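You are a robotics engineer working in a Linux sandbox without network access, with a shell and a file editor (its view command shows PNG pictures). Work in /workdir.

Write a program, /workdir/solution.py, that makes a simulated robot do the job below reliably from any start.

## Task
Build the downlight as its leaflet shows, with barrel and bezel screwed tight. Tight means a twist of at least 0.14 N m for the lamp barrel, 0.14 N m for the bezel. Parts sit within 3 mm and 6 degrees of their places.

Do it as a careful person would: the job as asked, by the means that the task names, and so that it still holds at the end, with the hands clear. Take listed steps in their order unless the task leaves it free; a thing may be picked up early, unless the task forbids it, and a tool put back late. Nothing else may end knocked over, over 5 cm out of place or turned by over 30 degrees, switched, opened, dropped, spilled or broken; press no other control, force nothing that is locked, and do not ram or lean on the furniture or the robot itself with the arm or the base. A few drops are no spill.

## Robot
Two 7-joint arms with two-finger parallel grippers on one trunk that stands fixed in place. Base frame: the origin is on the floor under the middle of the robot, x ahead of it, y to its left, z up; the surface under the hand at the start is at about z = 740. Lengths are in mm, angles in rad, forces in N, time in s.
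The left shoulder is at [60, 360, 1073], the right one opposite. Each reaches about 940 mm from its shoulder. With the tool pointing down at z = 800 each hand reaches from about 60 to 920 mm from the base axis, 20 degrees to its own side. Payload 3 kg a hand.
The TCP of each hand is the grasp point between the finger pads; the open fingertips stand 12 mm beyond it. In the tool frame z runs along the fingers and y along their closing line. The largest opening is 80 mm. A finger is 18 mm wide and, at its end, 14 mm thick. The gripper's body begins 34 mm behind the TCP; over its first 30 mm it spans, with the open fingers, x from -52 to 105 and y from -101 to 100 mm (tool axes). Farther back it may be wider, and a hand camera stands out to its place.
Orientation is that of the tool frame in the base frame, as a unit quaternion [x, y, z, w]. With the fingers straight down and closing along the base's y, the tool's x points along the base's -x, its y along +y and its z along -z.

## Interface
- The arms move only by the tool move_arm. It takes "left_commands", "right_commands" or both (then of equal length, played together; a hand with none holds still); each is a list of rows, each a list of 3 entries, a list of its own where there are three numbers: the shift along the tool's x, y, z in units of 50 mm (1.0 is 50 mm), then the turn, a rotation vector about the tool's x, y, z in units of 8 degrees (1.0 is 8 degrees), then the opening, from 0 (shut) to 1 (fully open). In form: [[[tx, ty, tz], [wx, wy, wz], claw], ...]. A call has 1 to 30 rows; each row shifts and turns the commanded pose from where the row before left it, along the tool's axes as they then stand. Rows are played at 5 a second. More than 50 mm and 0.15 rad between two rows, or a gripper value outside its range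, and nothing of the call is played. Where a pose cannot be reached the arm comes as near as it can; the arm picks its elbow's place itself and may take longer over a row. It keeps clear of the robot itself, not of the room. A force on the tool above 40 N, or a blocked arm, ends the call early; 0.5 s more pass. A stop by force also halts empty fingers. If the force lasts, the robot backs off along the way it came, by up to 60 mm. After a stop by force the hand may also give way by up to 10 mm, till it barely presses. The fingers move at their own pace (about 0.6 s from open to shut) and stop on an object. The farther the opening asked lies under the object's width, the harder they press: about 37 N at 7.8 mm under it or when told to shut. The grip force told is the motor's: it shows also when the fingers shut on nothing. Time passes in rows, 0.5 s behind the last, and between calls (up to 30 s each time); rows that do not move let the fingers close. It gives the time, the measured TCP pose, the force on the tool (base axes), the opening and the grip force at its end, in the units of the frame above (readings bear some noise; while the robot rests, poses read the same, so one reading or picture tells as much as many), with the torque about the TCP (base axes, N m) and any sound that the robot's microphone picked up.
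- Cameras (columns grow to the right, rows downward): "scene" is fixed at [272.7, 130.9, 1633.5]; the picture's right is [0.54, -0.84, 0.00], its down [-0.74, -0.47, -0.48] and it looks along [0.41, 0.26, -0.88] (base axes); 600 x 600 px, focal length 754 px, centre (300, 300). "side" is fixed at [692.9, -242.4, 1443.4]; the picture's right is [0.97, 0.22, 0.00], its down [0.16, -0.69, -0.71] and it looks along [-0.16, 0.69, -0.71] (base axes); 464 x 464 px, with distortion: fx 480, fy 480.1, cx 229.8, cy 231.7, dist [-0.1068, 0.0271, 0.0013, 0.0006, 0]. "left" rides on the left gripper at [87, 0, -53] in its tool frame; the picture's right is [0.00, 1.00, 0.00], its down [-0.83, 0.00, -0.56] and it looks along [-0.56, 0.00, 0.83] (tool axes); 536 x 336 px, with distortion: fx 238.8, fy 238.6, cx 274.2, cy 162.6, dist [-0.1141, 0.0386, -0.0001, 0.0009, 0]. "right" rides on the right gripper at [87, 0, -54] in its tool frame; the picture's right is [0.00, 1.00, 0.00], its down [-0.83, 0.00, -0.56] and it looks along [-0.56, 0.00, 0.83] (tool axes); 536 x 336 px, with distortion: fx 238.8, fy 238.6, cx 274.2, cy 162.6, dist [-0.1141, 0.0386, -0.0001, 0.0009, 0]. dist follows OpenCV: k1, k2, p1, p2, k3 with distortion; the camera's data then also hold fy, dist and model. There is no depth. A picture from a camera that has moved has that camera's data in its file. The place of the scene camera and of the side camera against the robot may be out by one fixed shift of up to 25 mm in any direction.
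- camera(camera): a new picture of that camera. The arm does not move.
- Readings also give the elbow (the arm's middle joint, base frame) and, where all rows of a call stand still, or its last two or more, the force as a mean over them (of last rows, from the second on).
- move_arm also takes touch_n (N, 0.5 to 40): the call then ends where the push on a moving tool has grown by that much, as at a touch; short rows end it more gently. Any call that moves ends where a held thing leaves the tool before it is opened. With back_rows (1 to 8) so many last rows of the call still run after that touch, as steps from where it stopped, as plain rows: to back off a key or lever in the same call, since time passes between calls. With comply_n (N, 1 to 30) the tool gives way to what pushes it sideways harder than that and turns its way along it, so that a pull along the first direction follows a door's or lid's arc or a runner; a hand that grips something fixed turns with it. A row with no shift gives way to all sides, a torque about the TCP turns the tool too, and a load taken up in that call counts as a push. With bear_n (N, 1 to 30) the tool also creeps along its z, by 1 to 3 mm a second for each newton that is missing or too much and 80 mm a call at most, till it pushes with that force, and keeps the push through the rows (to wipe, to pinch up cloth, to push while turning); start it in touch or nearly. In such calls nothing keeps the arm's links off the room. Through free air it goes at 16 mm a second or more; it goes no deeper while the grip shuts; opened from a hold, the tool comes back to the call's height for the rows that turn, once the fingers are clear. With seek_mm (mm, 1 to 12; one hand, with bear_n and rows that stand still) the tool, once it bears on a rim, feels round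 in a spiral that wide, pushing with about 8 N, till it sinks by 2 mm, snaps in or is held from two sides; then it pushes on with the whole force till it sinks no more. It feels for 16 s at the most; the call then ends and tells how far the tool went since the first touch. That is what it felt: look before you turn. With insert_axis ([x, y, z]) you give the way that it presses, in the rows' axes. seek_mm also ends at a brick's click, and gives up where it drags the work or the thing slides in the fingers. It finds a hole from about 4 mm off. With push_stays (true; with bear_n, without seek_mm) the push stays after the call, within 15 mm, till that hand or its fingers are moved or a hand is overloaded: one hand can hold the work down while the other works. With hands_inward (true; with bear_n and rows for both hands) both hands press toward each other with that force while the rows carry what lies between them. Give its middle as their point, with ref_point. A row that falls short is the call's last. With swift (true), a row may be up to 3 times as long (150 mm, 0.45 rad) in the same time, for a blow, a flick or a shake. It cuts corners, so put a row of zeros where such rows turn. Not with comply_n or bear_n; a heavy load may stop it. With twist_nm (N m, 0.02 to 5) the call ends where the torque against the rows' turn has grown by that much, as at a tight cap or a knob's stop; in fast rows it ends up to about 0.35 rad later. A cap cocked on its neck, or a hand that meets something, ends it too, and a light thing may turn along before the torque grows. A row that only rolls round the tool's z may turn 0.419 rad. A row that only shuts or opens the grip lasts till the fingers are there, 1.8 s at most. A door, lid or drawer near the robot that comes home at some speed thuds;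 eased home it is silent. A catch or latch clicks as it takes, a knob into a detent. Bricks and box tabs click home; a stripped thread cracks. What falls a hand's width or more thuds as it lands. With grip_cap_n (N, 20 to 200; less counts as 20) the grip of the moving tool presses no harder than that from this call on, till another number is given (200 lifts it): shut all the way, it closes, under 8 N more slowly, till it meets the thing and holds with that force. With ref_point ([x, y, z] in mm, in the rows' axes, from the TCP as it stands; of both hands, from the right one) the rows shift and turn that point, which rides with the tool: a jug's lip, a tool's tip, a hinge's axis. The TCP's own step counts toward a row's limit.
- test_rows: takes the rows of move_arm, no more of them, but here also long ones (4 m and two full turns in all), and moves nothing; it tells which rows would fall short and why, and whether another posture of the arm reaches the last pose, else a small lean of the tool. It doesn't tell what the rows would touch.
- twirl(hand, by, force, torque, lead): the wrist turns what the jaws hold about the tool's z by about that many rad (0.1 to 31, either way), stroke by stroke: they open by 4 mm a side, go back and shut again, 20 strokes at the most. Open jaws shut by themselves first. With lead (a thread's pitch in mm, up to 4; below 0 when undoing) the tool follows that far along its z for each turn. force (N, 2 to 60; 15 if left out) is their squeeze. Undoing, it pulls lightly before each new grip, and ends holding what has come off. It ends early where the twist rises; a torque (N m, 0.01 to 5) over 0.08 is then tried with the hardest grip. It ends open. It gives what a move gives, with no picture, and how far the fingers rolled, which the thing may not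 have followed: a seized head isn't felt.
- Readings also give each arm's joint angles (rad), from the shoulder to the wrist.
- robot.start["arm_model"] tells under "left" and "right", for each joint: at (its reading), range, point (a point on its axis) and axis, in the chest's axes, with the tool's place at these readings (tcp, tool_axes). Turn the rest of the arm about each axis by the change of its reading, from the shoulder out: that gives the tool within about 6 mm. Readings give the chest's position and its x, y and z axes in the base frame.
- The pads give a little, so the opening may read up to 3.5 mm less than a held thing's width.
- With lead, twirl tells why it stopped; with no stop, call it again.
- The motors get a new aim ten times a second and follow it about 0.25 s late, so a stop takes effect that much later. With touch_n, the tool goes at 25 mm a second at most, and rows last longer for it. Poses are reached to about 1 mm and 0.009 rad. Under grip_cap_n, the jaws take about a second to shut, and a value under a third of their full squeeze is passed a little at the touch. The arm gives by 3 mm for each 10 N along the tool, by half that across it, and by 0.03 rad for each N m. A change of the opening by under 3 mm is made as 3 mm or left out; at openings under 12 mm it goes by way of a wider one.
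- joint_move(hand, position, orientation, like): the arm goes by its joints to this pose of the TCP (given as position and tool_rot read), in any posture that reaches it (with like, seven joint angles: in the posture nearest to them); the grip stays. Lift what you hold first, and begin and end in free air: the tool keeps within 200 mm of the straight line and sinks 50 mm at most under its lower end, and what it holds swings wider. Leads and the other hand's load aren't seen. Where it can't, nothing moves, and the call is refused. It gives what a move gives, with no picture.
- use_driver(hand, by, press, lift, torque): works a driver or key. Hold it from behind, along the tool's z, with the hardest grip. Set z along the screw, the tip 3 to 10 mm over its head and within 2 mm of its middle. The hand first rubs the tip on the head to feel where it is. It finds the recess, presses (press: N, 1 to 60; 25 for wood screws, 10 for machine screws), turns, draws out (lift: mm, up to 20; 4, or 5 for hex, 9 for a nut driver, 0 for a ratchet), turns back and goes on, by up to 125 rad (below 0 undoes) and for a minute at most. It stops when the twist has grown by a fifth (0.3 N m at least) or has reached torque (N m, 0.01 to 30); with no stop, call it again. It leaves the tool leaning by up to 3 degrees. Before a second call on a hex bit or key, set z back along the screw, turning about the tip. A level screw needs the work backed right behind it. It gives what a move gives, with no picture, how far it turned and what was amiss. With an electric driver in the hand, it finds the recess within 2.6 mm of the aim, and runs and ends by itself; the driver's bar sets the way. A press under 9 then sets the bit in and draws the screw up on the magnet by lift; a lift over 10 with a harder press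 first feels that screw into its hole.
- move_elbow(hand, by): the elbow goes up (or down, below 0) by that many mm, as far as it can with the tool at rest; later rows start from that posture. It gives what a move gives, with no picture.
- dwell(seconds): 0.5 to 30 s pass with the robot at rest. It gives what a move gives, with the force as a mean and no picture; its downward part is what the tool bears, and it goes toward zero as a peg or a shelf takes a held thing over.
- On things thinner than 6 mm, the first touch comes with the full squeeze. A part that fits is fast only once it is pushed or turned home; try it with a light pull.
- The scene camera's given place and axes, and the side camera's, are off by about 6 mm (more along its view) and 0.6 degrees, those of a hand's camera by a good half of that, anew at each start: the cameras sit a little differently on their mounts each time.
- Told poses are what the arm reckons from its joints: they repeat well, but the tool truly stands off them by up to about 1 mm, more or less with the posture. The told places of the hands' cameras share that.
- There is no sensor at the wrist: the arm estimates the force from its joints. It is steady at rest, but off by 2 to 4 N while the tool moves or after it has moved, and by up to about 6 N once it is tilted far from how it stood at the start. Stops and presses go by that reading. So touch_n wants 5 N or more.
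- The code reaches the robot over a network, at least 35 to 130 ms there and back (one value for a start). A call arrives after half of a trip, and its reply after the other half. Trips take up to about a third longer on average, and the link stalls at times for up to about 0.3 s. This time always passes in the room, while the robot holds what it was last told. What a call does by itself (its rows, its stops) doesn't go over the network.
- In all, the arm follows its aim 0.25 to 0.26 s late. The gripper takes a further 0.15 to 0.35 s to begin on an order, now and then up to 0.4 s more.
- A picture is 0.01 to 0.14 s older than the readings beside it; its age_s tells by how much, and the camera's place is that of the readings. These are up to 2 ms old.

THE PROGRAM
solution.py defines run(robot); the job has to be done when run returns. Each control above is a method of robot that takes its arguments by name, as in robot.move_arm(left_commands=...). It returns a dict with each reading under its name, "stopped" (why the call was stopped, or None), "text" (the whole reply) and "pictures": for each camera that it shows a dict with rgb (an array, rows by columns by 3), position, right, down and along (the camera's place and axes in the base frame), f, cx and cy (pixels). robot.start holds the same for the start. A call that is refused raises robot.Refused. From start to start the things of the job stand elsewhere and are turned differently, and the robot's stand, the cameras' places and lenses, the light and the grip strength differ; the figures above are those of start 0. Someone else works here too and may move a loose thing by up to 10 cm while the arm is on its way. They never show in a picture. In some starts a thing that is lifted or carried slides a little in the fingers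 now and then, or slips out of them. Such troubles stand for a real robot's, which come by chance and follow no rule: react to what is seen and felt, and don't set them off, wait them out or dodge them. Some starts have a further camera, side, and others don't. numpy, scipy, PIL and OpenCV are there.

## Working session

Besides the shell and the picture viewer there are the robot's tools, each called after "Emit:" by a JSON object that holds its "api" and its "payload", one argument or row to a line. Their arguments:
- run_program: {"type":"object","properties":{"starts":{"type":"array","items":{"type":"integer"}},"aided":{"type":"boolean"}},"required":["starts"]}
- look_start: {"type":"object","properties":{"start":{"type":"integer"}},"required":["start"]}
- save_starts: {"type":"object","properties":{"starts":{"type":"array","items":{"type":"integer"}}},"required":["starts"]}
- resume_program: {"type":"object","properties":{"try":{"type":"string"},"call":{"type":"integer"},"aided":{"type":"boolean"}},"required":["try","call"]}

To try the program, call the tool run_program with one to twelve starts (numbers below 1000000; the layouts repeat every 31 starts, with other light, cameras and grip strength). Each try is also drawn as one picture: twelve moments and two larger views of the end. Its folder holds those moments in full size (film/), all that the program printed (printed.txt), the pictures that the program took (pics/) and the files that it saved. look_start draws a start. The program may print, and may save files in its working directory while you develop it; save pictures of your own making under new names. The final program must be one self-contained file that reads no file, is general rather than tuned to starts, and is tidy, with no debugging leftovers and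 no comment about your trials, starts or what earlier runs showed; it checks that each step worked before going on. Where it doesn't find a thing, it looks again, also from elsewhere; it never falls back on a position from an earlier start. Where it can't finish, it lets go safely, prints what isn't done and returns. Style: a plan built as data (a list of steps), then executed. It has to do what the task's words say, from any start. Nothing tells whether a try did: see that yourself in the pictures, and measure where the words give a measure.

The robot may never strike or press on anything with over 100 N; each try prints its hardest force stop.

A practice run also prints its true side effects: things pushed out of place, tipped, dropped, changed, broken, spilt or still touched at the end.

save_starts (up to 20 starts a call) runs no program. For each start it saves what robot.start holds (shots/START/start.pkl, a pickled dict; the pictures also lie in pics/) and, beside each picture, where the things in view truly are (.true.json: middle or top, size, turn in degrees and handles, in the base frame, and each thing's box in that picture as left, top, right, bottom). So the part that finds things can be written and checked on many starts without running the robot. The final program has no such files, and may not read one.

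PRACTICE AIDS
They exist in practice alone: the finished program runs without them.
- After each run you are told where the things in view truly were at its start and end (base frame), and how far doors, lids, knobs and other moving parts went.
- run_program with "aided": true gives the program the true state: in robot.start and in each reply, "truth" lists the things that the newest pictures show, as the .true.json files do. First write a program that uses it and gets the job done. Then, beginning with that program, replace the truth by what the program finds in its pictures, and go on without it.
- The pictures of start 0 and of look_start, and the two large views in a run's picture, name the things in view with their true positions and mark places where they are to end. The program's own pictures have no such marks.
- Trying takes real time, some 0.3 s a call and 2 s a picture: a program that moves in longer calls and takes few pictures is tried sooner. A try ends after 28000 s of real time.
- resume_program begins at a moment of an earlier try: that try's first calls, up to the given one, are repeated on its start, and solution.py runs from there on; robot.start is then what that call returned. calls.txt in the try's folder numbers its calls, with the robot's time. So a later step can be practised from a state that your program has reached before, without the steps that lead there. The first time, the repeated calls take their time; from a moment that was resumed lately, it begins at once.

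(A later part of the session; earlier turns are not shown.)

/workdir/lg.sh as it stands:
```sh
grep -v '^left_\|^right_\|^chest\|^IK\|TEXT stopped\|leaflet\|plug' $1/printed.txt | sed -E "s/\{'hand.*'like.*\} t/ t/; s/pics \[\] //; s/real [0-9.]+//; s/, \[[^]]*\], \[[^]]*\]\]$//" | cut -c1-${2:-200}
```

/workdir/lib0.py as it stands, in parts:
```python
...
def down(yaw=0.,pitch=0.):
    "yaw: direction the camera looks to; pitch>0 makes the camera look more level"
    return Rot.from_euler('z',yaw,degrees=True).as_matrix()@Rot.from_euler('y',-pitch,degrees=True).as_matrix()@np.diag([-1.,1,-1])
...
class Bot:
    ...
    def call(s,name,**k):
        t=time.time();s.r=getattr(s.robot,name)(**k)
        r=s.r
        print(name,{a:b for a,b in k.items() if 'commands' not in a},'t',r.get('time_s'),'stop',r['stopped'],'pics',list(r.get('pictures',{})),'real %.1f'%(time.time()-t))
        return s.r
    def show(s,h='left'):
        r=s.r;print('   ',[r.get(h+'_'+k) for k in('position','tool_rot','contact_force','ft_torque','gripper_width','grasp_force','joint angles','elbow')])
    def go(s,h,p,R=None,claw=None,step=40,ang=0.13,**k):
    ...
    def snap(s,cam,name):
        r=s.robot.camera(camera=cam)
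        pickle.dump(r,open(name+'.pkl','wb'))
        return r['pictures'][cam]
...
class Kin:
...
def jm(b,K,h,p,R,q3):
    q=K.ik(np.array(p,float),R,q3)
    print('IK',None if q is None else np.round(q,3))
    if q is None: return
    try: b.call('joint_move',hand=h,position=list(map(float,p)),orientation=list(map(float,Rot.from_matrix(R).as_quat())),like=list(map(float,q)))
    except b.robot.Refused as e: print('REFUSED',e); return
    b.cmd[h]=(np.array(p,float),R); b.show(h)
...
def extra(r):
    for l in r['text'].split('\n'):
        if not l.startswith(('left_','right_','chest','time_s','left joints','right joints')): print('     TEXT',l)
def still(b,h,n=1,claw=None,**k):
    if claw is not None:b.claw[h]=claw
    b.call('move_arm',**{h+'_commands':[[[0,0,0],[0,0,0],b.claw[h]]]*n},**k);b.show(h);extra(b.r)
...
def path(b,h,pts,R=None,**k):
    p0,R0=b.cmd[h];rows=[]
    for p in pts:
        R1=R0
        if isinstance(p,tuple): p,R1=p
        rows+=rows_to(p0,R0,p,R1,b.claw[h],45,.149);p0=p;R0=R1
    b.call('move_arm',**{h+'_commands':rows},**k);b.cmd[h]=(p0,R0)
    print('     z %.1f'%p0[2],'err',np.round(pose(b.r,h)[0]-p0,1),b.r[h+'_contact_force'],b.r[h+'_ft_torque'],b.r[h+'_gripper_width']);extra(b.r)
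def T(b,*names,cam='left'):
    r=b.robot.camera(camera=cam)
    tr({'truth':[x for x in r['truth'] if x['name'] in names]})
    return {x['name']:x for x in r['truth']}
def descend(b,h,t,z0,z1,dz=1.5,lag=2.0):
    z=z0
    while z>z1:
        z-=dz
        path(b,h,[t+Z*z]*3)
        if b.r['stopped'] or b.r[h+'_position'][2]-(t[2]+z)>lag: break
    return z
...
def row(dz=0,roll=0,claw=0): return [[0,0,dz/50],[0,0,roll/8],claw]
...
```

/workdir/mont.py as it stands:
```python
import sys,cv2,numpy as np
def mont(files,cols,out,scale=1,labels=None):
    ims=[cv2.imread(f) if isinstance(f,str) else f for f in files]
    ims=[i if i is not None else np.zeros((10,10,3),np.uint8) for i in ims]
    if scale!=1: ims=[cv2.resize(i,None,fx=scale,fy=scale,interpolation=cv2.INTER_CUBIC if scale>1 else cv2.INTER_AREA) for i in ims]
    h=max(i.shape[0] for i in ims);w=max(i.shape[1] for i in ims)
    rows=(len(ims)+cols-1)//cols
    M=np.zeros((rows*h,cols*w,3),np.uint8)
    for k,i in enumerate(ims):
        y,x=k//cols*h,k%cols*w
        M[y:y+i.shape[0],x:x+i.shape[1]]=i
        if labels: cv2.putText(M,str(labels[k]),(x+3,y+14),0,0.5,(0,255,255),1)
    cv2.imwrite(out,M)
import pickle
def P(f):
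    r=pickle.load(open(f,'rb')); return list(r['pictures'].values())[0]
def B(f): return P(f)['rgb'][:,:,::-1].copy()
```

Emit:
{"api": "resume_program", "payload": {
  "try": "013_start2",
  "call": 135,
  "aided": true
}}

```text
start 2: the program ran to its end; ended at 344 s after 123 calls; force stops 0; side effects: dl bezel is still touched; picture: runs/015_start2/film.png
truly, at the start (base frame, mm): heat sink middle [634.0, 307.0, 763.0], turned -150.0 degrees; led module middle [641.0, 227.0, 744.0], turned 75.0 degrees; spring clip middle [778.0, 339.0, 754.0], turned -57.0 degrees; spring clip middle [737.0, 404.0, 754.0], turned 123.0 degrees; reflector middle [607.0, 58.0, 750.0], turned 119.0 degrees; frosted lens middle [735.0, 175.0, 746.0], turned -84.0 degrees; lamp barrel middle [492.0, 272.0, 757.0], turned 101.0 degrees; bezel middle [708.0, 77.0, 750.0], turned 153.0 degrees; red plug middle [540.0, -22.0, 746.0], turned 90.0 degrees; green plug middle [592.0, -22.0, 746.0], turned 90.0 degrees; blue plug middle [488.0, -22.0, 746.0], turned 90.0 degrees; yellow plug middle [644.0, -22.0, 746.0], turned 90.0 degrees
truly, at the end (base frame, mm): heat sink middle [658.0, 273.0, 763.0], turned -136.0 degrees; spring clip middle [778.0, 339.0, 754.0], turned -57.0 degrees; spring clip middle [737.0, 404.0, 754.0], turned 123.0 degrees; reflector middle [658.0, 272.0, 800.0], turned 118.0 degrees; frosted lens middle [657.0, 272.0, 813.0], turned -86.0 degrees; lamp barrel middle [658.0, 273.0, 789.0], turned 122.0 degrees; bezel middle [656.0, 271.0, 817.0], turned -177.0 degrees; clip holder middle [757.0, 372.0, 748.0], turned -57.0 degrees; downlight leaflet middle [960.0, 279.0, 873.0], turned -89.0 degrees; yellow plug middle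 [644.0, -22.0, 746.0], turned 90.0 degrees; green plug middle [592.0, -22.0, 746.0], turned 90.0 degrees; red plug middle [540.0, -22.0, 746.0], turned 90.0 degrees; blue plug middle [488.0, -22.0, 746.0], turned 90.0 degrees
 -0.3, 2.0192232820332188, 0.21438514008594717, 0.6812517947937081, -1.0419467584972806]} t 323.2 stop None pics [] real 1.7
    [[656.3, 271.4, 864.3], [0.5, 0.866, 0.0, -0.002], [1.0, -0.5, -0.3], [0.15, 0.07, -0.15], 59.2, 24.6, [0.41, 0.468, -0.267, 2.016, 0.187, 0.682, -1.023], [265.0, 294.9, 1318.9]]
move_arm {} t 324.6 stop None pics [] real 1.4
    want [655.8 271.  847.4] err [0.3 0.1 0.3] [ 0.11  0.2  -0.1 ]
     T frosted lens [657.0, 272.0, 813.0] -86.0 0 [807.0, 819.0]
     T bezel [656.0, 272.0, 837.0] -177.0 0 [826.0, 847.0]
move_arm {} t 326.1 stop None pics [] real 0.8
     z 845.9 err [0.3 0.  0.4] [0.2, 0.0, 0.1] [0.07, -0.04, -0.08] 59.2
move_arm {} t 327.4 stop None pics [] real 0.9
     z 844.4 err [ 0.2 -0.1  0.2] [0.4, 0.6, -0.1] [0.07, 0.06, -0.06] 59.2
move_arm {} t 328.6 stop None pics [] real 0.8
     z 842.9 err [0.2 0.2 0.3] [0.2, 0.6, 0.0] [-0.05, -0.1, -0.08] 59.2
move_arm {} t 329.8 stop None pics [] real 0.9
     z 841.4 err [ 0.1 -0.1  0.4] [0.5, 1.0, -1.2] [-0.07, -0.14, -0.12] 59.2
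move_arm {} t 331.1 stop None pics [] real 1.1
     z 839.9 err [0.4 0.2 0.2] [0.6, 1.1, -0.6] [-0.03, 0.0, -0.17] 59.2
move_arm {} t 332.3 stop None pics [] real 0.9
     z 838.4 err [ 0.2 -0.2  0.5] [0.4, 0.7, -0.2] [0.04, -0.02, -0.13] 59.2
move_arm {} t 333.5 stop None pics [] real 0.9
     z 836.9 err [ 0.1 -0.1  0.8] [0.2, 0.8, 0.0] [-0.01, 0.04, -0.2] 59.2
move_arm {} t 334.8 stop None pics [] real 0.9
     z 835.4 err [0.4 0.  0. ] [0.5, 0.5, -0.7] [-0.08, 0.04, -0.06] 59.2
move_arm {} t 336.0 stop None pics [] real 1.0
     z 833.9 err [0.3 0.  0.4] [0.5, 0.1, -0.8] [0.01, -0.01, -0.04] 59.2
move_arm {} t 337.2 stop None pics [] real 0.9
     z 832.4 err [0.2 0.  0.5] [0.1, 0.0, -0.3] [0.02, -0.03, 0.02] 59.2
move_arm {} t 338.4 stop None pics [] real 0.9
     z 830.9 err [0.2 0.1 0.4] [0.3, 0.4, -0.1] [0.03, -0.01, 0.03] 59.2
move_arm {} t 339.7 stop None pics [] real 1.1
     z 829.4 err [ 0.5 -0.2  0.3] [0.2, -0.3, 0.2] [0.03, 0.01, -0.05] 59.2
move_arm {} t 340.9 stop None pics [] real 1.6
     z 827.9 err [ 0.4 -0.1  0.3] [-0.2, -0.4, 0.3] [0.08, -0.09, -0.09] 59.2
move_arm {} t 342.3 stop None pics [] real 2.3
     z 826.4 err [ 0.5 -0.1  1.3] [0.0, 0.0, 2.7] [0.1, -0.08, -0.07] 59.2
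move_arm {} t 343.6 stop None pics [] real 1.6
     z 824.9 err [ 0.4 -0.2  2.8] [1.9, -0.1, 4.0] [0.19, -0.03, -0.08] 59.2
     T frosted lens [657.0, 272.0, 813.0] -86.0 0 [807.0, 819.0]
     T bezel [656.0, 271.0, 817.0] -177.0 0 [806.0, 827.0]
```

```bash
cd /workdir; bash lg.sh runs/015_start2 150| grep -v "^move_arm.*stop None\|want"; python -c "
from mont import *
mont([B('runs/015_start2/%s.pkl'%n)[60:,100:450] for n in 'a r1 r2 r3 r4 l1 l2 l3 l4 z1 z2 z3'.split()],4,'pics/m1.png',1.35)"
```

```text
    [[655.1, 271.5, 788.0], [0.405, 0.914, 0.0, 0.001], [0.2, -0.7, -0.8], [0.12, -0.06, -0.16], 60.3, 0.1
     err [ 0.2  0.2 -0.5]
    [[656.2, 271.2, 838.9], [0.405, 0.914, 0.0, 0.001], [0.8, -0.4, -0.7], [0.13, 0.06, 0.04], 60.3, 0.0
joint_move  t 197.8 stop None 
    [[656.1, 271.1, 819.4], [-0.258, 0.966, -0.001, 0.001], [0.6, 0.4, 0.1], [0.07, 0.04, -0.16], 60.3, 0.1
    [[656.3, 270.7, 792.4], [-0.259, 0.966, -0.002, 0.001], [-0.1, 0.0, 0.3], [0.12, -0.09, -0.1], 48.1, 25.1
    [[656.4, 270.6, 792.4], [-0.209, 0.978, -0.002, 0.001], [1.5, -0.3, 3.8], [-0.02, 0.28, -0.13], 48.1, 25.3
    [[657.1, 270.2, 792.3], [-0.158, 0.987, -0.002, 0.002], [0.3, -1.4, 7.5], [0.05, 0.18, -0.06], 48.1, 24.9
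    [[657.6, 270.6, 792.3], [-0.107, 0.994, -0.002, 0.002], [-0.1, -0.8, 12.5], [0.06, -0.1, 0.04], 48.1, 25.1
    [[657.8, 270.8, 792.5], [-0.054, 0.999, -0.001, 0.003], [-0.4, 1.4, 16.7], [0.07, 0.02, 0.12], 48.1, 24.8
    [[658.7, 271.2, 792.4], [-0.004, 1.0, -0.002, 0.003], [0.3, 0.2, 19.6], [0.14, 0.13, 0.08], 48.1, 25.4
    [[658.6, 270.8, 790.7], [0.047, 0.999, -0.002, 0.003], [0.4, 0.6, 19.0], [-0.03, 0.08, 0.14], 48.1, 24.6
    [[659.0, 270.4, 787.2], [0.105, 0.995, -0.001, 0.004], [0.1, 0.9, 17.7], [0.04, 0.12, -0.11], 47.7, 24.0
    [[657.9, 270.5, 786.2], [0.275, 0.962, -0.001, 0.002], [-0.6, 0.0, 15.5], [-0.01, 0.04, -0.13], 47.4, 23.2
    [[657.9, 270.0, 785.9], [0.438, 0.899, -0.001, 0.003], [-0.3, -1.3, 16.0], [-0.02, 0.19, 0.09], 47.4, 23.5
    [[658.1, 269.9, 785.9], [0.586, 0.811, 0.0, 0.002], [1.2, -2.8, 15.2], [0.03, 0.1, 0.0], 47.4, 22.8
    [[658.6, 270.0, 785.8], [0.717, 0.697, 0.0, 0.003], [0.8, -1.2, 15.7], [0.13, 0.11, 0.13], 47.4, 22.7
     T heat sink [658.0, 271.0, 763.0] -135.0 0 [740.0, 786.0]
     T lamp barrel [658.0, 271.0, 789.0] 122.0 0 [772.0, 806.0]
    [[655.7, 270.9, 791.2], [0.717, 0.697, -0.002, -0.001], [0.7, 0.0, -0.9], [-0.01, -0.02, -0.06], 47.4, 22.7
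    [[655.7, 270.9, 792.7], [0.72, 0.694, 0.0, 0.001], [0.0, 0.1, -0.4], [-0.01, -0.02, -0.04], 60.3, 0.1
    [[655.8, 271.2, 792.7], [0.0, 1.0, -0.001, -0.001], [1.0, 0.5, -0.1], [0.04, 0.16, 0.08], 47.4, 25.4
    [[655.8, 271.2, 792.7], [0.0, 1.0, -0.001, -0.001], [1.0, 0.5, -0.3], [0.05, 0.17, 0.1], 60.7, 0.1
    [[655.8, 271.0, 792.2], [0.707, 0.708, 0.001, -0.002], [0.0, -0.3, -0.3], [0.0, 0.02, 0.01], 47.4, 25.0
    [[655.8, 271.0, 792.2], [0.707, 0.708, 0.001, -0.002], [-0.1, -0.3, -0.4], [0.01, 0.04, 0.01], 60.7, 0.0
HS [655.8 271.  739.4]
     T heat sink [656.0, 271.0, 763.0] -136.0 0 [740.0, 786.0]
     T lamp barrel [656.0, 271.0, 789.0] 122.0 0 [772.0, 806.0]
joint_move  t 234.1 stop None 
    [[608.9, 57.0, 819.8], [-0.259, 0.966, -0.001, -0.002], [-0.1, 0.6, -0.5], [-0.13, -0.05, -0.08], 60.7, 0.1
    [[608.6, 56.8, 765.4], [-0.259, 0.966, 0.0, -0.002], [0.7, 0.0, -0.3], [-0.06, -0.07, 0.01], 38.9, 25.2
    [[608.6, 56.8, 765.4], [-0.259, 0.966, 0.0, -0.002], [0.7, 0.0, -0.5], [-0.07, -0.08, 0.0], 53.6, 0.2
    [[608.2, 56.5, 765.3], [0.5, 0.866, 0.0, -0.001], [1.6, 0.0, 0.7], [-0.05, 0.1, -0.11], 38.9, 25.3
     T reflector [608.0, 57.0, 834.0] 118.0 0 [824.0, 844.0]
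joint_move  t 251.5 stop None 
    [[655.8, 269.7, 848.8], [0.5, 0.866, 0.0, -0.001], [0.4, 0.4, -0.3], [-0.04, 0.04, 0.02], 38.9, 25.5
     T reflector [656.0, 271.0, 821.0] 118.0 0 [811.0, 831.0]
     T lamp barrel [656.0, 271.0, 789.0] 122.0 0 [772.0, 806.0]
     z 834.9 err [ 0.3 -0.5  0.2] [-0.2, 0.1, -0.5] [0.03, 0.0, -0.03] 38.9
     z 833.4 err [ 0.2 -0.5  0.7] [0.2, 0.1, -0.3] [0.03, 0.09, -0.14] 38.9
     z 831.9 err [ 0.  -0.5  0.3] [0.1, 0.5, -0.7] [-0.09, -0.05, -0.04] 38.9
     z 830.4 err [ 0.  -0.6  0.5] [-0.2, 0.9, -0.1] [-0.02, -0.08, -0.04] 38.9
     z 828.9 err [ 0.1 -0.6 -0.3] [0.9, 1.4, 0.5] [-0.04, 0.06, -0.09] 38.9
     z 827.4 err [ 0.2 -0.4  0. ] [1.0, 0.6, 0.5] [0.0, 0.06, -0.04] 38.9
     z 825.9 err [0.1 0.3 0.4] [0.6, -0.1, 0.9] [0.04, 0.07, 0.02] 38.9
     z 824.4 err [0.3 0.4 0.2] [0.2, -0.1, 0.9] [0.02, 0.07, 0.0] 38.9
     z 822.9 err [0.1 0.4 0.4] [0.3, 0.3, 0.4] [-0.01, 0.1, 0.04] 38.9
     z 821.4 err [0.3 0.6 0.4] [0.5, 0.7, 1.0] [-0.08, 0.09, -0.02] 38.9
     z 819.9 err [0.3 0.3 0.4] [0.5, 0.8, 0.4] [-0.03, 0.05, -0.07] 38.9
     z 818.4 err [0.4 0.4 0.3] [0.7, 0.6, 1.1] [-0.12, 0.09, 0.06] 38.9
     z 816.9 err [0.5 0.3 1.8] [-0.7, 1.0, 4.6] [-0.08, 0.15, 0.06] 38.9
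     z 815.4 err [0.6 0.3 3.3] [-1.5, 1.2, 6.8] [-0.09, 0.13, 0.05] 38.9
     T reflector [656.0, 272.0, 804.0] 118.0 0 [793.0, 814.0]
     T lamp barrel [656.0, 271.0, 789.0] 122.0 0 [772.0, 806.0]
    [[656.3, 271.4, 818.7], [0.5, 0.866, 0.0, -0.001], [0.5, 0.8, -0.2], [-0.1, 0.09, 0.05], 51.8, 0.1
     T reflector [656.0, 272.0, 800.0] 118.0 0 [790.0, 810.0]
     T lamp barrel [656.0, 271.0, 789.0] 122.0 0 [772.0, 806.0]
joint_move  t 277.7 stop None 
    [[736.4, 173.2, 819.3], [-0.258, 0.966, 0.0, -0.001], [-0.3, -0.1, -1.0], [-0.01, -0.03, -0.15], 51.8, 0.1
    [[736.4, 173.9, 755.8], [-0.258, 0.966, 0.0, 0.0], [0.8, -0.4, 0.4], [-0.01, 0.11, 0.03], 38.5, 25.2
    [[736.4, 173.8, 755.8], [-0.258, 0.966, 0.0, 0.0], [0.8, -0.3, 0.4], [-0.01, 0.12, 0.01], 54.4, 0.1
    [[736.0, 173.3, 755.5], [0.498, 0.867, 0.001, 0.0], [1.0, 0.0, -1.4], [0.02, -0.08, -0.02], 38.5, 24.7
     T frosted lens [736.0, 174.0, 840.0] -84.0 0 [834.0, 846.0]
joint_move  t 296.3 stop None 
    [[655.7, 271.1, 849.5], [0.498, 0.867, -0.001, 0.0], [0.6, -1.0, -2.1], [0.07, 0.07, -0.11], 38.5, 25.6
     T reflector [656.0, 272.0, 800.0] 118.0 0 [790.0, 810.0]
     T frosted lens [655.0, 272.0, 824.0] -84.0 0 [818.0, 830.0]
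     z 831.9 err [0. 0. 0.] [0.2, 0.2, 0.2] [-0.03, -0.03, -0.07] 38.5
     z 830.4 err [0.1 0.  0. ] [0.4, 0.2, 0.1] [0.11, -0.14, 0.0] 38.5
     z 828.9 err [ 0.1 -0.2  0.1] [-0.2, 0.1, 0.0] [0.14, -0.1, -0.03] 38.5
     z 827.4 err [ 0.  -0.1  0. ] [0.5, -0.1, -0.6] [0.07, 0.04, -0.09] 38.5
     z 825.9 err [ 0.  -0.3  0.1] [0.6, 0.2, -0.5] [0.02, 0.13, -0.09] 38.5
     z 824.4 err [-0.1 -0.1  0.2] [0.6, 0.7, -0.2] [-0.01, 0.09, 0.03] 38.5
     z 822.9 err [ 0.1 -0.1  0.1] [0.3, 0.6, -0.3] [-0.07, 0.11, 0.05] 38.5
     z 821.4 err [ 0.2 -0.2  1.5] [-0.2, 0.8, 2.1] [-0.05, 0.05, 0.01] 38.5
     z 819.9 err [ 0.2 -0.2  3. ] [-1.9, 0.9, 6.6] [0.02, 0.09, 0.04] 38.5
     T reflector [656.0, 272.0, 800.0] 118.0 0 [790.0, 810.0]
     T frosted lens [656.0, 271.0, 813.0] -84.0 0 [807.0, 819.0]
    [[655.8, 270.9, 822.8], [0.499, 0.866, -0.001, 0.0], [0.4, 0.4, 0.3], [-0.05, 0.0, -0.07], 52.5, 0.0
     T reflector [658.0, 272.0, 800.0] 118.0 0 [790.0, 810.0]
     T frosted lens [657.0, 272.0, 813.0] -86.0 0 [807.0, 819.0]
joint_move  t 313.8 stop None 
    [[709.3, 75.7, 819.5], [0.706, 0.708, 0.002, -0.001], [0.3, 0.5, -0.7], [0.05, 0.05, -0.13], 52.5, 0.1
    [[709.1, 76.2, 761.8], [0.707, 0.707, 0.0, 0.0], [-0.5, 0.0, 0.0], [-0.06, 0.03, -0.09], 59.2, 24.9
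     T bezel [709.0, 77.0, 854.0] 153.0 0 [843.0, 864.0]
joint_move  t 323.2 stop None 
    [[656.3, 271.4, 864.3], [0.5, 0.866, 0.0, -0.002], [1.0, -0.5, -0.3], [0.15, 0.07, -0.15], 59.2, 24.6
     T frosted lens [657.0, 272.0, 813.0] -86.0 0 [807.0, 819.0]
     T bezel [656.0, 272.0, 837.0] -177.0 0 [826.0, 847.0]
     z 845.9 err [0.3 0.  0.4] [0.2, 0.0, 0.1] [0.07, -0.04, -0.08] 59.2
     z 844.4 err [ 0.2 -0.1  0.2] [0.4, 0.6, -0.1] [0.07, 0.06, -0.06] 59.2
     z 842.9 err [0.2 0.2 0.3] [0.2, 0.6, 0.0] [-0.05, -0.1, -0.08] 59.2
     z 841.4 err [ 0.1 -0.1  0.4] [0.5, 1.0, -1.2] [-0.07, -0.14, -0.12] 59.2
     z 839.9 err [0.4 0.2 0.2] [0.6, 1.1, -0.6] [-0.03, 0.0, -0.17] 59.2
     z 838.4 err [ 0.2 -0.2  0.5] [0.4, 0.7, -0.2] [0.04, -0.02, -0.13] 59.2
     z 836.9 err [ 0.1 -0.1  0.8] [0.2, 0.8, 0.0] [-0.01, 0.04, -0.2] 59.2
     z 835.4 err [0.4 0.  0. ] [0.5, 0.5, -0.7] [-0.08, 0.04, -0.06] 59.2
     z 833.9 err [0.3 0.  0.4] [0.5, 0.1, -0.8] [0.01, -0.01, -0.04] 59.2
     z 832.4 err [0.2 0.  0.5] [0.1, 0.0, -0.3] [0.02, -0.03, 0.02] 59.2
     z 830.9 err [0.2 0.1 0.4] [0.3, 0.4, -0.1] [0.03, -0.01, 0.03] 59.2
     z 829.4 err [ 0.5 -0.2  0.3] [0.2, -0.3, 0.2] [0.03, 0.01, -0.05] 59.2
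     z 827.9 err [ 0.4 -0.1  0.3] [-0.2, -0.4, 0.3] [0.08, -0.09, -0.09] 59.2
     z 826.4 err [ 0.5 -0.1  1.3] [0.0, 0.0, 2.7] [0.1, -0.08, -0.07] 59.2
     z 824.9 err [ 0.4 -0.2  2.8] [1.9, -0.1, 4.0] [0.19, -0.03, -0.08] 59.2
     T frosted lens [657.0, 272.0, 813.0] -86.0 0 [807.0, 819.0]
     T bezel [656.0, 271.0, 817.0] -177.0 0 [806.0, 827.0]
```

View /workdir/pics/m1.png

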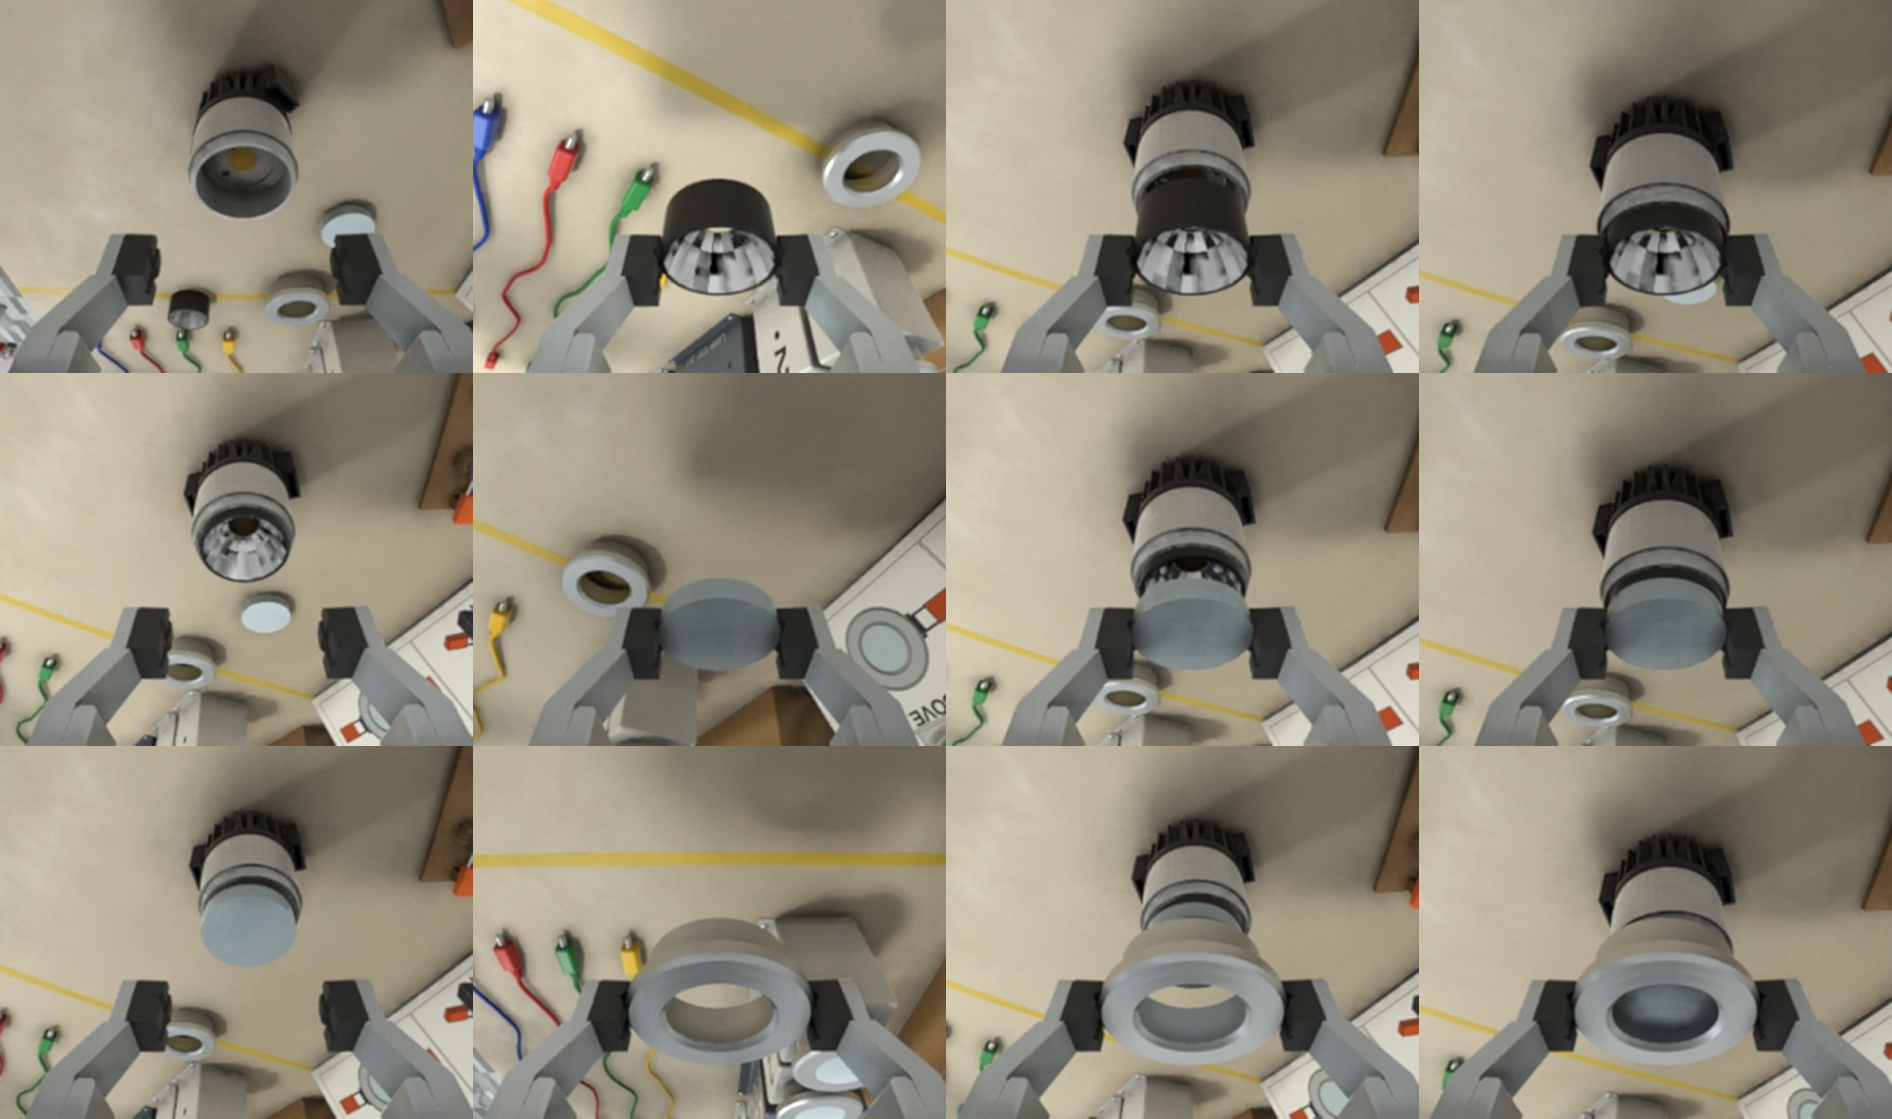

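```bash
cd /workdir; grep -n joint_move runs/015_start2/calls.txt | tail -2; cat > solution.py <<'E'
import sys; sys.path.insert(0,'/workdir')
from lib0 import *
def tzs(b,n,claw,roll=4):
    tz=[];fz=[]
    for i in range(n):
        r=b.r=b.robot.move_arm(left_commands=[row(0,roll,claw)]*2); tz.append(r['left_ft_torque'][2]); fz.append(r['left_contact_force'][2])
        if 'sound' in r['text'] or r['stopped']: extra(r)
    print('tz',np.round(np.mean(tz),3),tz,'fz',np.round(np.mean(fz),1),r['left_position'],r['left_gripper_width'])
def run(robot):
    b=Bot(robot);L='left';b.v=False;K=Kin(pickle.load(open('/workdir/shots/2/start.pkl','rb')),'left');b.claw[L]=0
    hs=np.array([657.5,271.5,739.4])
    jm(b,K,L,hs+Z*115,down(60),-0.7)
    b.go(L,hs+Z*94,step=5);T(b,'frosted lens','bezel','heat sink')
    z=descend(b,L,hs,94,70);T(b,'bezel','frosted lens');b.snap(L,'z3')
    zc=b.r['left_position'][2]
    for i in range(12):
        b.call('move_arm',left_commands=[row(1.5),row(1.5)]+[row(0.05,15)]*8);b.show(L);extra(b.r)
        zc=b.r['left_position'][2]
        T(b,'bezel','lamp barrel','heat sink')
        b.cmd[L]=(b.cmd[L][0]-Z*3.4,b.cmd[L][1]@Rot.from_euler('z',120,degrees=True).as_matrix())
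        t=hs*[1,1,0]+Z*zc
        b.go(L,t);still(b,L,1,claw=0.9)
        b.call('move_arm',left_commands=[row(0,-20,.9)]*6+[row(0,0,0)]);b.cmd[L]=(t,down(60));b.claw[L]=0
        b.go(L,t-Z*2)
    b.go(L,t);still(b,L,1,claw=0.9)
    b.go(L,hs+Z*110);b.snap(L,'z4');T(b,'bezel','lamp barrel','heat sink','frosted lens','reflector')
    jm(b,K,L,hs+Z*110,down(60),-0.7)
    b.go(L,hs+Z*100,claw=0.5);still(b,L,1);tzs(b,8,.5,2);b.cmd[L]=(b.cmd[L][0],down(28))
    z=descend(b,L,hs,100,80)
    for k in range(3):
        b.call('move_arm',left_commands=[row(2,0,.5)]*2);tzs(b,8,.5,2);T(b,'bezel','lamp barrel','heat sink')
    b.snap(L,'z5')
    b.call('move_arm',left_commands=[row(-5,0,.5)]*6);T(b,'bezel','lamp barrel','heat sink')
E
```

```text
231:231 313.8 s joint_move
238:238 323.2 s joint_move
```

Emit:
{"api": "resume_program", "payload": {
  "try": "015_start2",
  "call": 238,
  "aided": true
}}

```text
start 2: the program ran to its end; ended at 512 s after 147 calls; force stops 0; side effects: dl barrel is still touched; dl bezel is still touched; picture: runs/016_start2/film.png
truly, at the start (base frame, mm): heat sink middle [634.0, 307.0, 763.0], turned -150.0 degrees; led module middle [641.0, 227.0, 744.0], turned 75.0 degrees; spring clip middle [778.0, 339.0, 754.0], turned -57.0 degrees; spring clip middle [737.0, 404.0, 754.0], turned 123.0 degrees; reflector middle [607.0, 58.0, 750.0], turned 119.0 degrees; frosted lens middle [735.0, 175.0, 746.0], turned -84.0 degrees; lamp barrel middle [492.0, 272.0, 757.0], turned 101.0 degrees; bezel middle [708.0, 77.0, 750.0], turned 153.0 degrees; red plug middle [540.0, -22.0, 746.0], turned 90.0 degrees; green plug middle [592.0, -22.0, 746.0], turned 90.0 degrees; blue plug middle [488.0, -22.0, 746.0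], turned 90.0 degrees; yellow plug middle [644.0, -22.0, 746.0], turned 90.0 degrees
truly, at the end (base frame, mm): heat sink middle [657.0, 272.0, 805.0], turned -82.0 degrees; spring clip middle [778.0, 339.0, 754.0], turned -57.0 degrees; spring clip middle [737.0, 404.0, 754.0], turned 123.0 degrees; reflector middle [658.0, 272.0, 842.0], turned 174.0 degrees; frosted lens middle [659.0, 272.0, 855.0], turned -32.0 degrees; lamp barrel middle [657.0, 272.0, 831.0], turned 175.0 degrees; bezel middle [657.0, 272.0, 852.0], turned 10.0 degrees; clip holder middle [757.0, 372.0, 748.0], turned -57.0 degrees; downlight leaflet middle [960.0, 279.0, 873.0], turned -89.0 degrees; yellow plug middle [644.0, -22.0, 746.0], turned 90.0 degrees; green plug middle [592.0, -22.0, 746.0], turned 90.0 degrees; red plug middle [540.0, -22.0, 746.0], turned 90.0 degrees; blue plug middle [488.0, -22.0, 746.0], turned 90.0 degrees
 0.5  0.1 -0.9] [1.1, 1.0, 1.1] [-0.06, 0.12, 0.02] 47.7
move_arm {} t 469.4 stop None pics [] real 1.5
     z 831.9 err [ 0.5  0.1 -0.9] [1.2, 0.8, 1.1] [-0.05, 0.24, 0.05] 47.7
move_arm {} t 470.6 stop None pics [] real 1.5
     z 830.4 err [ 0.3 -0.1 -0.8] [1.1, 1.0, 0.9] [-0.12, 0.16, 0.03] 47.7
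move_arm {} t 471.9 stop None pics [] real 1.6
     z 828.9 err [ 0.3 -0.2 -0.8] [0.8, 0.7, 1.1] [-0.1, 0.13, -0.03] 47.7
move_arm {} t 473.1 stop None pics [] real 1.5
     z 827.4 err [ 0.5  0.  -0.7] [0.4, 0.5, 0.0] [-0.08, 0.12, 0.0] 47.7
move_arm {} t 474.3 stop None pics [] real 1.5
     z 825.9 err [ 0.4 -0.2 -0.7] [0.4, 0.0, 0.1] [-0.03, 0.1, -0.03] 47.7
move_arm {} t 475.5 stop None pics [] real 1.6
     z 824.4 err [-0.6 -0.2 -0.7] [0.3, 0.3, 0.6] [-0.01, 0.13, -0.09] 47.7
move_arm {} t 476.8 stop None pics [] real 1.5
     z 822.9 err [-0.6 -0.4 -0.7] [0.8, -0.1, 0.5] [-0.02, 0.18, -0.16] 47.7
move_arm {} t 478.0 stop None pics [] real 1.4
     z 821.4 err [-0.6 -0.2 -0.8] [1.1, 0.0, 0.9] [-0.04, 0.19, -0.12] 47.7
move_arm {} t 479.3 stop None pics [] real 1.4
     z 819.9 err [-0.5 -0.3 -0.8] [0.5, 0.6, 1.3] [-0.15, 0.14, 0.04] 47.7
move_arm {} t 480.5 stop None pics [] real 1.4
     z 818.4 err [-0.3 -0.4 -0.9] [0.3, -0.2, 0.1] [0.04, 0.11, 0.02] 47.7
move_arm {} t 481.5 stop None pics [] real 1.3
tz -0.039 [-0.03, -0.02, -0.05, -0.02, 0.01, -0.08, 0.02, -0.14] fz 0.1 [657.8, 271.5, 813.3] 47.7
     T heat sink [658.0, 272.0, 782.0] -19.0 1 [758.0, 805.0]
     T lamp barrel [658.0, 272.0, 808.0] -122.0 1 [790.0, 825.0]
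     T bezel [658.0, 272.0, 829.0] 74.0 1 [818.0, 840.0]
move_arm {} t 491.2 stop None pics [] real 1.3
tz -0.09 [-0.13, -0.1, -0.03, -0.06, -0.01, -0.14, -0.15, -0.1] fz -0.4 [657.7, 271.3, 810.2] 47.7
     T heat sink [658.0, 272.0, 778.0] -51.0 0 [755.0, 802.0]
     T lamp barrel [658.0, 272.0, 804.0] -153.0 0 [787.0, 821.0]
     T bezel [657.0, 272.0, 826.0] 42.0 0 [815.0, 837.0]
move_arm {} t 500.7 stop None pics [] real 1.5
tz -0.049 [-0.08, -0.11, -0.06, -0.03, 0.04, -0.03, -0.07, -0.05] fz 0.0 [657.7, 271.5, 806.5] 47.7
     T heat sink [657.0, 272.0, 775.0] -83.0 0 [751.0, 798.0]
     T lamp barrel [657.0, 272.0, 801.0] 175.0 0 [783.0, 818.0]
     T bezel [657.0, 272.0, 822.0] 10.0 0 [812.0, 833.0]
move_arm {} t 511.8 stop None pics [] real 2.6
     T heat sink [657.0, 272.0, 805.0] -82.0 0 [781.0, 828.0]
     T lamp barrel [657.0, 272.0, 830.0] 175.0 0 [813.0, 848.0]
     T bezel [657.0, 272.0, 852.0] 10.0 0 [841.0, 863.0]
```

```bash
cd /workdir; bash lg.sh runs/016_start2 150| grep -v "^move_arm.*stop None\|want"
```

```text
joint_move  t 326.5 stop None 
    [[657.7, 271.2, 854.8], [-0.499, 0.867, 0.0, -0.001], [0.3, 0.1, -0.6], [0.09, 0.02, -0.13], 59.2, 25.2
     T heat sink [658.0, 273.0, 763.0] -136.0 0 [740.0, 786.0]
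     T frosted lens [657.0, 272.0, 813.0] -86.0 0 [807.0, 819.0]
     T bezel [657.0, 272.0, 822.0] -58.0 0 [812.0, 833.0]
     z 831.9 err [-0.2 -0.2  0.4] [0.2, 0.1, -0.2] [-0.07, -0.02, 0.09] 59.2
     z 830.4 err [-0.3 -0.2 -0.2] [-0.4, -0.4, -0.7] [0.04, -0.04, -0.02] 59.2
     z 828.9 err [-0.1 -0.2  0.1] [-0.2, -0.5, -0.6] [0.08, -0.04, -0.1] 59.2
     z 827.4 err [-0.2 -0.4  0.1] [-0.4, -1.5, -0.5] [0.27, -0.01, -0.17] 59.2
     z 825.9 err [ 0.  -0.3  0.5] [0.5, -0.2, 0.9] [0.16, 0.0, -0.1] 59.2
     z 824.4 err [0.3 0.2 1.7] [-0.2, 0.6, 3.3] [0.09, 0.05, -0.12] 59.2
     z 822.9 err [0.4 0.4 3.7] [-1.8, -0.2, 6.1] [0.11, 0.05, -0.1] 59.2
     T frosted lens [656.0, 272.0, 813.0] -87.0 0 [807.0, 819.0]
     T bezel [658.0, 272.0, 815.0] -58.0 0 [805.0, 826.0]
    [[658.3, 271.5, 826.1], [0.498, 0.867, -0.001, 0.001], [-2.0, 1.3, 15.0], [0.04, 0.05, -0.01], 59.2, 24.9
     T heat sink [658.0, 272.0, 763.0] -136.0 0 [740.0, 787.0]
     T lamp barrel [658.0, 272.0, 789.0] 122.0 0 [772.0, 806.0]
     T bezel [658.0, 272.0, 815.0] -177.0 0 [804.0, 825.0]
    [[657.2, 271.7, 825.7], [0.501, 0.866, 0.0, 0.0], [0.7, -0.2, 0.6], [0.12, 0.14, -0.04], 72.2, 0.2
    [[658.1, 271.1, 825.1], [0.5, 0.866, -0.003, 0.0], [-2.6, 0.8, 10.4], [0.05, 0.16, 0.04], 58.8, 24.7
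     T heat sink [658.0, 272.0, 763.0] -137.0 0 [740.0, 787.0]
     T lamp barrel [658.0, 272.0, 789.0] 120.0 0 [772.0, 806.0]
     T bezel [658.0, 272.0, 814.0] 62.0 0 [804.0, 825.0]
    [[657.2, 271.2, 823.6], [0.5, 0.866, -0.002, -0.002], [0.2, -0.5, -1.0], [0.08, 0.06, -0.01], 71.8, 0.1
    [[657.9, 269.2, 824.2], [0.5, 0.866, -0.005, -0.001], [-2.7, -2.7, 12.8], [-0.19, 0.43, 0.08], 59.2, 24.7
     T heat sink [657.0, 271.0, 763.0] -137.0 0 [740.0, 786.0]
     T lamp barrel [657.0, 271.0, 789.0] 120.0 0 [772.0, 806.0]
     T bezel [656.0, 271.0, 814.0] -58.0 0 [803.0, 824.0]
    [[656.8, 270.6, 824.4], [0.499, 0.866, -0.003, -0.001], [-0.4, -1.0, -0.8], [0.14, -0.03, -0.13], 72.2, 0.1
    [[657.8, 270.8, 822.1], [0.499, 0.866, -0.001, 0.003], [-0.2, -0.7, 9.3], [-0.11, 0.17, -0.02], 59.2, 25.3
     T heat sink [657.0, 272.0, 763.0] -138.0 0 [740.0, 787.0]
     T lamp barrel [657.0, 272.0, 789.0] 119.0 0 [772.0, 806.0]
     T bezel [657.0, 272.0, 813.0] -178.0 0 [803.0, 824.0]
    [[657.4, 271.6, 820.0], [0.499, 0.866, 0.001, -0.001], [0.7, 0.5, 0.5], [-0.09, 0.09, 0.06], 72.2, 0.1
    [[659.7, 271.7, 819.3], [0.499, 0.866, 0.0, 0.002], [3.9, 1.5, 9.0], [-0.01, -0.01, -0.06], 58.8, 24.6
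     T heat sink [661.0, 269.0, 763.0] -148.0 0 [740.0, 787.0]
     T lamp barrel [661.0, 269.0, 789.0] 109.0 0 [772.0, 806.0]
     T bezel [661.0, 269.0, 813.0] 63.0 0 [802.0, 823.0]
    [[657.7, 271.8, 817.3], [0.5, 0.866, 0.0, 0.001], [0.8, 0.5, 0.1], [0.02, 0.14, -0.05], 71.8, 0.0
    [[658.5, 271.0, 816.9], [0.499, 0.866, 0.001, 0.004], [-0.9, -1.1, 8.4], [0.12, 0.01, -0.07], 59.6, 24.9
     T heat sink [658.0, 272.0, 763.0] -150.0 0 [740.0, 787.0]
     T lamp barrel [658.0, 272.0, 789.0] 108.0 0 [772.0, 806.0]
     T bezel [658.0, 272.0, 812.0] -57.0 0 [802.0, 823.0]
    [[657.5, 271.7, 814.4], [0.5, 0.866, 0.0, -0.001], [0.4, 0.2, -1.1], [-0.04, -0.06, -0.11], 72.5, 0.0
    [[658.2, 271.7, 813.8], [0.498, 0.867, 0.001, 0.002], [-1.0, 0.5, 8.4], [-0.02, -0.1, -0.18], 59.2, 24.6
     T heat sink [658.0, 272.0, 763.0] -150.0 0 [740.0, 787.0]
     T lamp barrel [658.0, 272.0, 789.0] 107.0 0 [772.0, 806.0]
     T bezel [658.0, 272.0, 812.0] -177.0 0 [801.0, 822.0]
    [[658.0, 271.8, 813.8], [0.498, 0.867, 0.001, 0.001], [0.2, 0.7, -0.9], [0.04, -0.02, -0.15], 72.2, 0.1
    [[659.4, 271.5, 810.6], [0.499, 0.866, -0.002, 0.001], [2.1, 0.0, 8.3], [-0.2, 0.27, -0.09], 49.6, 24.7
     T heat sink [659.0, 272.0, 763.0] -154.0 0 [740.0, 787.0]
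     T lamp barrel [659.0, 271.0, 789.0] 104.0 0 [772.0, 806.0]
     T bezel [659.0, 271.0, 811.0] 64.0 0 [801.0, 822.0]
    [[658.3, 271.3, 810.7], [0.5, 0.866, -0.002, 0.001], [1.1, 1.0, -0.8], [-0.04, 0.18, -0.08], 71.8, 0.0
    [[658.5, 269.7, 807.3], [0.499, 0.866, -0.001, 0.002], [-2.0, -4.2, 11.5], [0.14, 0.22, 0.03], 49.6, 25.2
     T heat sink [655.0, 276.0, 763.0] -162.0 0 [740.0, 787.0]
     T lamp barrel [655.0, 276.0, 789.0] 96.0 0 [772.0, 806.0]
     T bezel [655.0, 276.0, 811.0] 19.0 0 [801.0, 822.0]
    [[658.5, 269.8, 807.3], [0.499, 0.866, -0.001, 0.001], [0.1, -0.1, -0.2], [0.19, -0.01, -0.03], 71.8, 0.0
    [[659.4, 270.6, 803.7], [0.5, 0.866, 0.0, 0.004], [1.5, -1.9, 9.5], [-0.01, 0.26, 0.01], 50.3, 25.0
     T heat sink [660.0, 269.0, 763.0] 166.0 0 [740.0, 787.0]
     T lamp barrel [660.0, 269.0, 789.0] 63.0 0 [772.0, 806.0]
     T bezel [660.0, 269.0, 811.0] -101.0 0 [800.0, 821.0]
    [[659.1, 270.8, 803.7], [0.5, 0.866, -0.001, 0.003], [0.3, -0.5, -0.3], [0.04, 0.04, -0.05], 72.5, 0.1
    [[659.2, 270.3, 800.0], [0.499, 0.866, -0.002, 0.002], [0.0, -1.7, 10.4], [0.05, 0.26, 0.06], 50.3, 25.4
     T heat sink [658.0, 271.0, 763.0] 45.0 0 [740.0, 787.0]
     T lamp barrel [658.0, 271.0, 789.0] -58.0 0 [772.0, 806.0]
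     T bezel [658.0, 271.0, 811.0] 138.0 0 [800.0, 821.0]
    [[659.1, 270.3, 799.9], [0.5, 0.866, -0.002, 0.001], [1.2, -0.2, -0.8], [0.07, 0.12, -0.07], 72.2, 0.0
    [[659.0, 270.9, 795.0], [0.498, 0.867, -0.001, 0.001], [2.1, -0.1, 9.2], [-0.18, 0.18, -0.03], 47.7, 25.0
     T heat sink [659.0, 271.0, 763.0] -74.0 0 [740.0, 787.0]
     T lamp barrel [659.0, 271.0, 789.0] -177.0 0 [772.0, 806.0]
     T bezel [659.0, 271.0, 811.0] 19.0 0 [800.0, 821.0]
    [[659.0, 271.2, 795.0], [0.498, 0.867, -0.002, 0.0], [1.6, 1.2, 0.0], [0.07, 0.07, -0.11], 71.8, 0.3
    [[658.5, 270.8, 794.7], [-0.501, 0.865, -0.006, 0.004], [-0.6, -0.3, -0.6], [0.01, -0.02, -0.13], 71.8, 0.1
     T heat sink [667.0, 267.0, 812.0] 46.0 1 [789.0, 836.0]
     T reflector [667.0, 267.0, 850.0] -58.0 1 [839.0, 860.0]
     T frosted lens [668.0, 267.0, 863.0] 96.0 1 [856.0, 869.0]
     T lamp barrel [667.0, 266.0, 838.0] -57.0 1 [821.0, 856.0]
     T bezel [667.0, 266.0, 860.0] 139.0 1 [849.0, 871.0]
joint_move  t 452.5 stop None 
    [[657.9, 271.3, 848.7], [-0.501, 0.865, -0.003, 0.0], [1.0, 0.3, -2.2], [0.03, 0.1, 0.06], 71.8, 0.0
    [[657.7, 271.7, 838.7], [-0.501, 0.865, -0.003, 0.001], [0.7, 0.8, 0.3], [-0.09, -0.03, -0.07], 47.7, 20.2
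tz -0.068 [-0.01, 0.0, -0.11, -0.1, -0.05, -0.13, -0.11, -0.03] fz 0.0 [657.9, 271.7, 838.9] 47.7
     z 837.9 err [ 0.4  0.2 -0.6] [0.4, 0.9, 0.7] [-0.12, -0.03, -0.02] 47.7
     z 836.4 err [ 0.4  0.1 -0.9] [0.1, 1.0, 1.2] [-0.1, -0.01, 0.0] 47.7
     z 834.9 err [ 0.5  0.2 -0.8] [0.6, 1.0, 0.4] [-0.08, 0.12, -0.08] 47.7
     z 833.4 err [ 0.5  0.1 -0.9] [1.1, 1.0, 1.1] [-0.06, 0.12, 0.02] 47.7
     z 831.9 err [ 0.5  0.1 -0.9] [1.2, 0.8, 1.1] [-0.05, 0.24, 0.05] 47.7
     z 830.4 err [ 0.3 -0.1 -0.8] [1.1, 1.0, 0.9] [-0.12, 0.16, 0.03] 47.7
     z 828.9 err [ 0.3 -0.2 -0.8] [0.8, 0.7, 1.1] [-0.1, 0.13, -0.03] 47.7
     z 827.4 err [ 0.5  0.  -0.7] [0.4, 0.5, 0.0] [-0.08, 0.12, 0.0] 47.7
     z 825.9 err [ 0.4 -0.2 -0.7] [0.4, 0.0, 0.1] [-0.03, 0.1, -0.03] 47.7
     z 824.4 err [-0.6 -0.2 -0.7] [0.3, 0.3, 0.6] [-0.01, 0.13, -0.09] 47.7
     z 822.9 err [-0.6 -0.4 -0.7] [0.8, -0.1, 0.5] [-0.02, 0.18, -0.16] 47.7
     z 821.4 err [-0.6 -0.2 -0.8] [1.1, 0.0, 0.9] [-0.04, 0.19, -0.12] 47.7
     z 819.9 err [-0.5 -0.3 -0.8] [0.5, 0.6, 1.3] [-0.15, 0.14, 0.04] 47.7
     z 818.4 err [-0.3 -0.4 -0.9] [0.3, -0.2, 0.1] [0.04, 0.11, 0.02] 47.7
tz -0.039 [-0.03, -0.02, -0.05, -0.02, 0.01, -0.08, 0.02, -0.14] fz 0.1 [657.8, 271.5, 813.3] 47.7
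     T heat sink [658.0, 272.0, 782.0] -19.0 1 [758.0, 805.0]
     T lamp barrel [658.0, 272.0, 808.0] -122.0 1 [790.0, 825.0]
     T bezel [658.0, 272.0, 829.0] 74.0 1 [818.0, 840.0]
tz -0.09 [-0.13, -0.1, -0.03, -0.06, -0.01, -0.14, -0.15, -0.1] fz -0.4 [657.7, 271.3, 810.2] 47.7
     T heat sink [658.0, 272.0, 778.0] -51.0 0 [755.0, 802.0]
     T lamp barrel [658.0, 272.0, 804.0] -153.0 0 [787.0, 821.0]
     T bezel [657.0, 272.0, 826.0] 42.0 0 [815.0, 837.0]
tz -0.049 [-0.08, -0.11, -0.06, -0.03, 0.04, -0.03, -0.07, -0.05] fz 0.0 [657.7, 271.5, 806.5] 47.7
     T heat sink [657.0, 272.0, 775.0] -83.0 0 [751.0, 798.0]
     T lamp barrel [657.0, 272.0, 801.0] 175.0 0 [783.0, 818.0]
     T bezel [657.0, 272.0, 822.0] 10.0 0 [812.0, 833.0]
     T heat sink [657.0, 272.0, 805.0] -82.0 0 [781.0, 828.0]
     T lamp barrel [657.0, 272.0, 830.0] 175.0 0 [813.0, 848.0]
     T bezel [657.0, 272.0, 852.0] 10.0 0 [841.0, 863.0]
```

```bash
cd /workdir; cat > solution.py <<'E'
import sys; sys.path.insert(0,'/workdir')
from lib0 import *
def run(robot):
    b=Bot(robot);L='left';b.v=False;K=Kin(robot.start,'left')
    b.go('right',[450,-330,1100],down())
    p=np.array([600,280,900.])
    def test(name,calls,n):
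        jm(b,K,L,p,down(30),-0.5);out=[]
        for i in range(n):
            for rows in calls: r=robot.move_arm(left_commands=rows)
            out.append(np.round(np.array(r['left_position'])-p,1))
        print('TEST',name,np.array(out).T.tolist())
    test('tiny+roll',[[row(0.05,15,1)]*8,[row(0,-15,1)]*8],6)
    test('roll',[[row(0,15,1)]*8,[row(0,-15,1)]*8],6)
    test('grip',[[row(0,0,.5)],[row(2,0,.5)],[row(0,0,1)],[row(-2,0,1)]],6)
    test('sixth',[[row(1/6,0,1)]*6+[row(0,0,1)]*2],10)
    test('half',[[row(.5,0,1)]*2+[row(0,0,1)]*2],10)
    test('one',[[row(1,0,1)]],10)
    test('updown',[[row(1.5,0,1)]*2,[row(-3,0,1)]],8)
    test('.3',[[row(.3,0,1)]],10)
E
```

```text
(no output)
```

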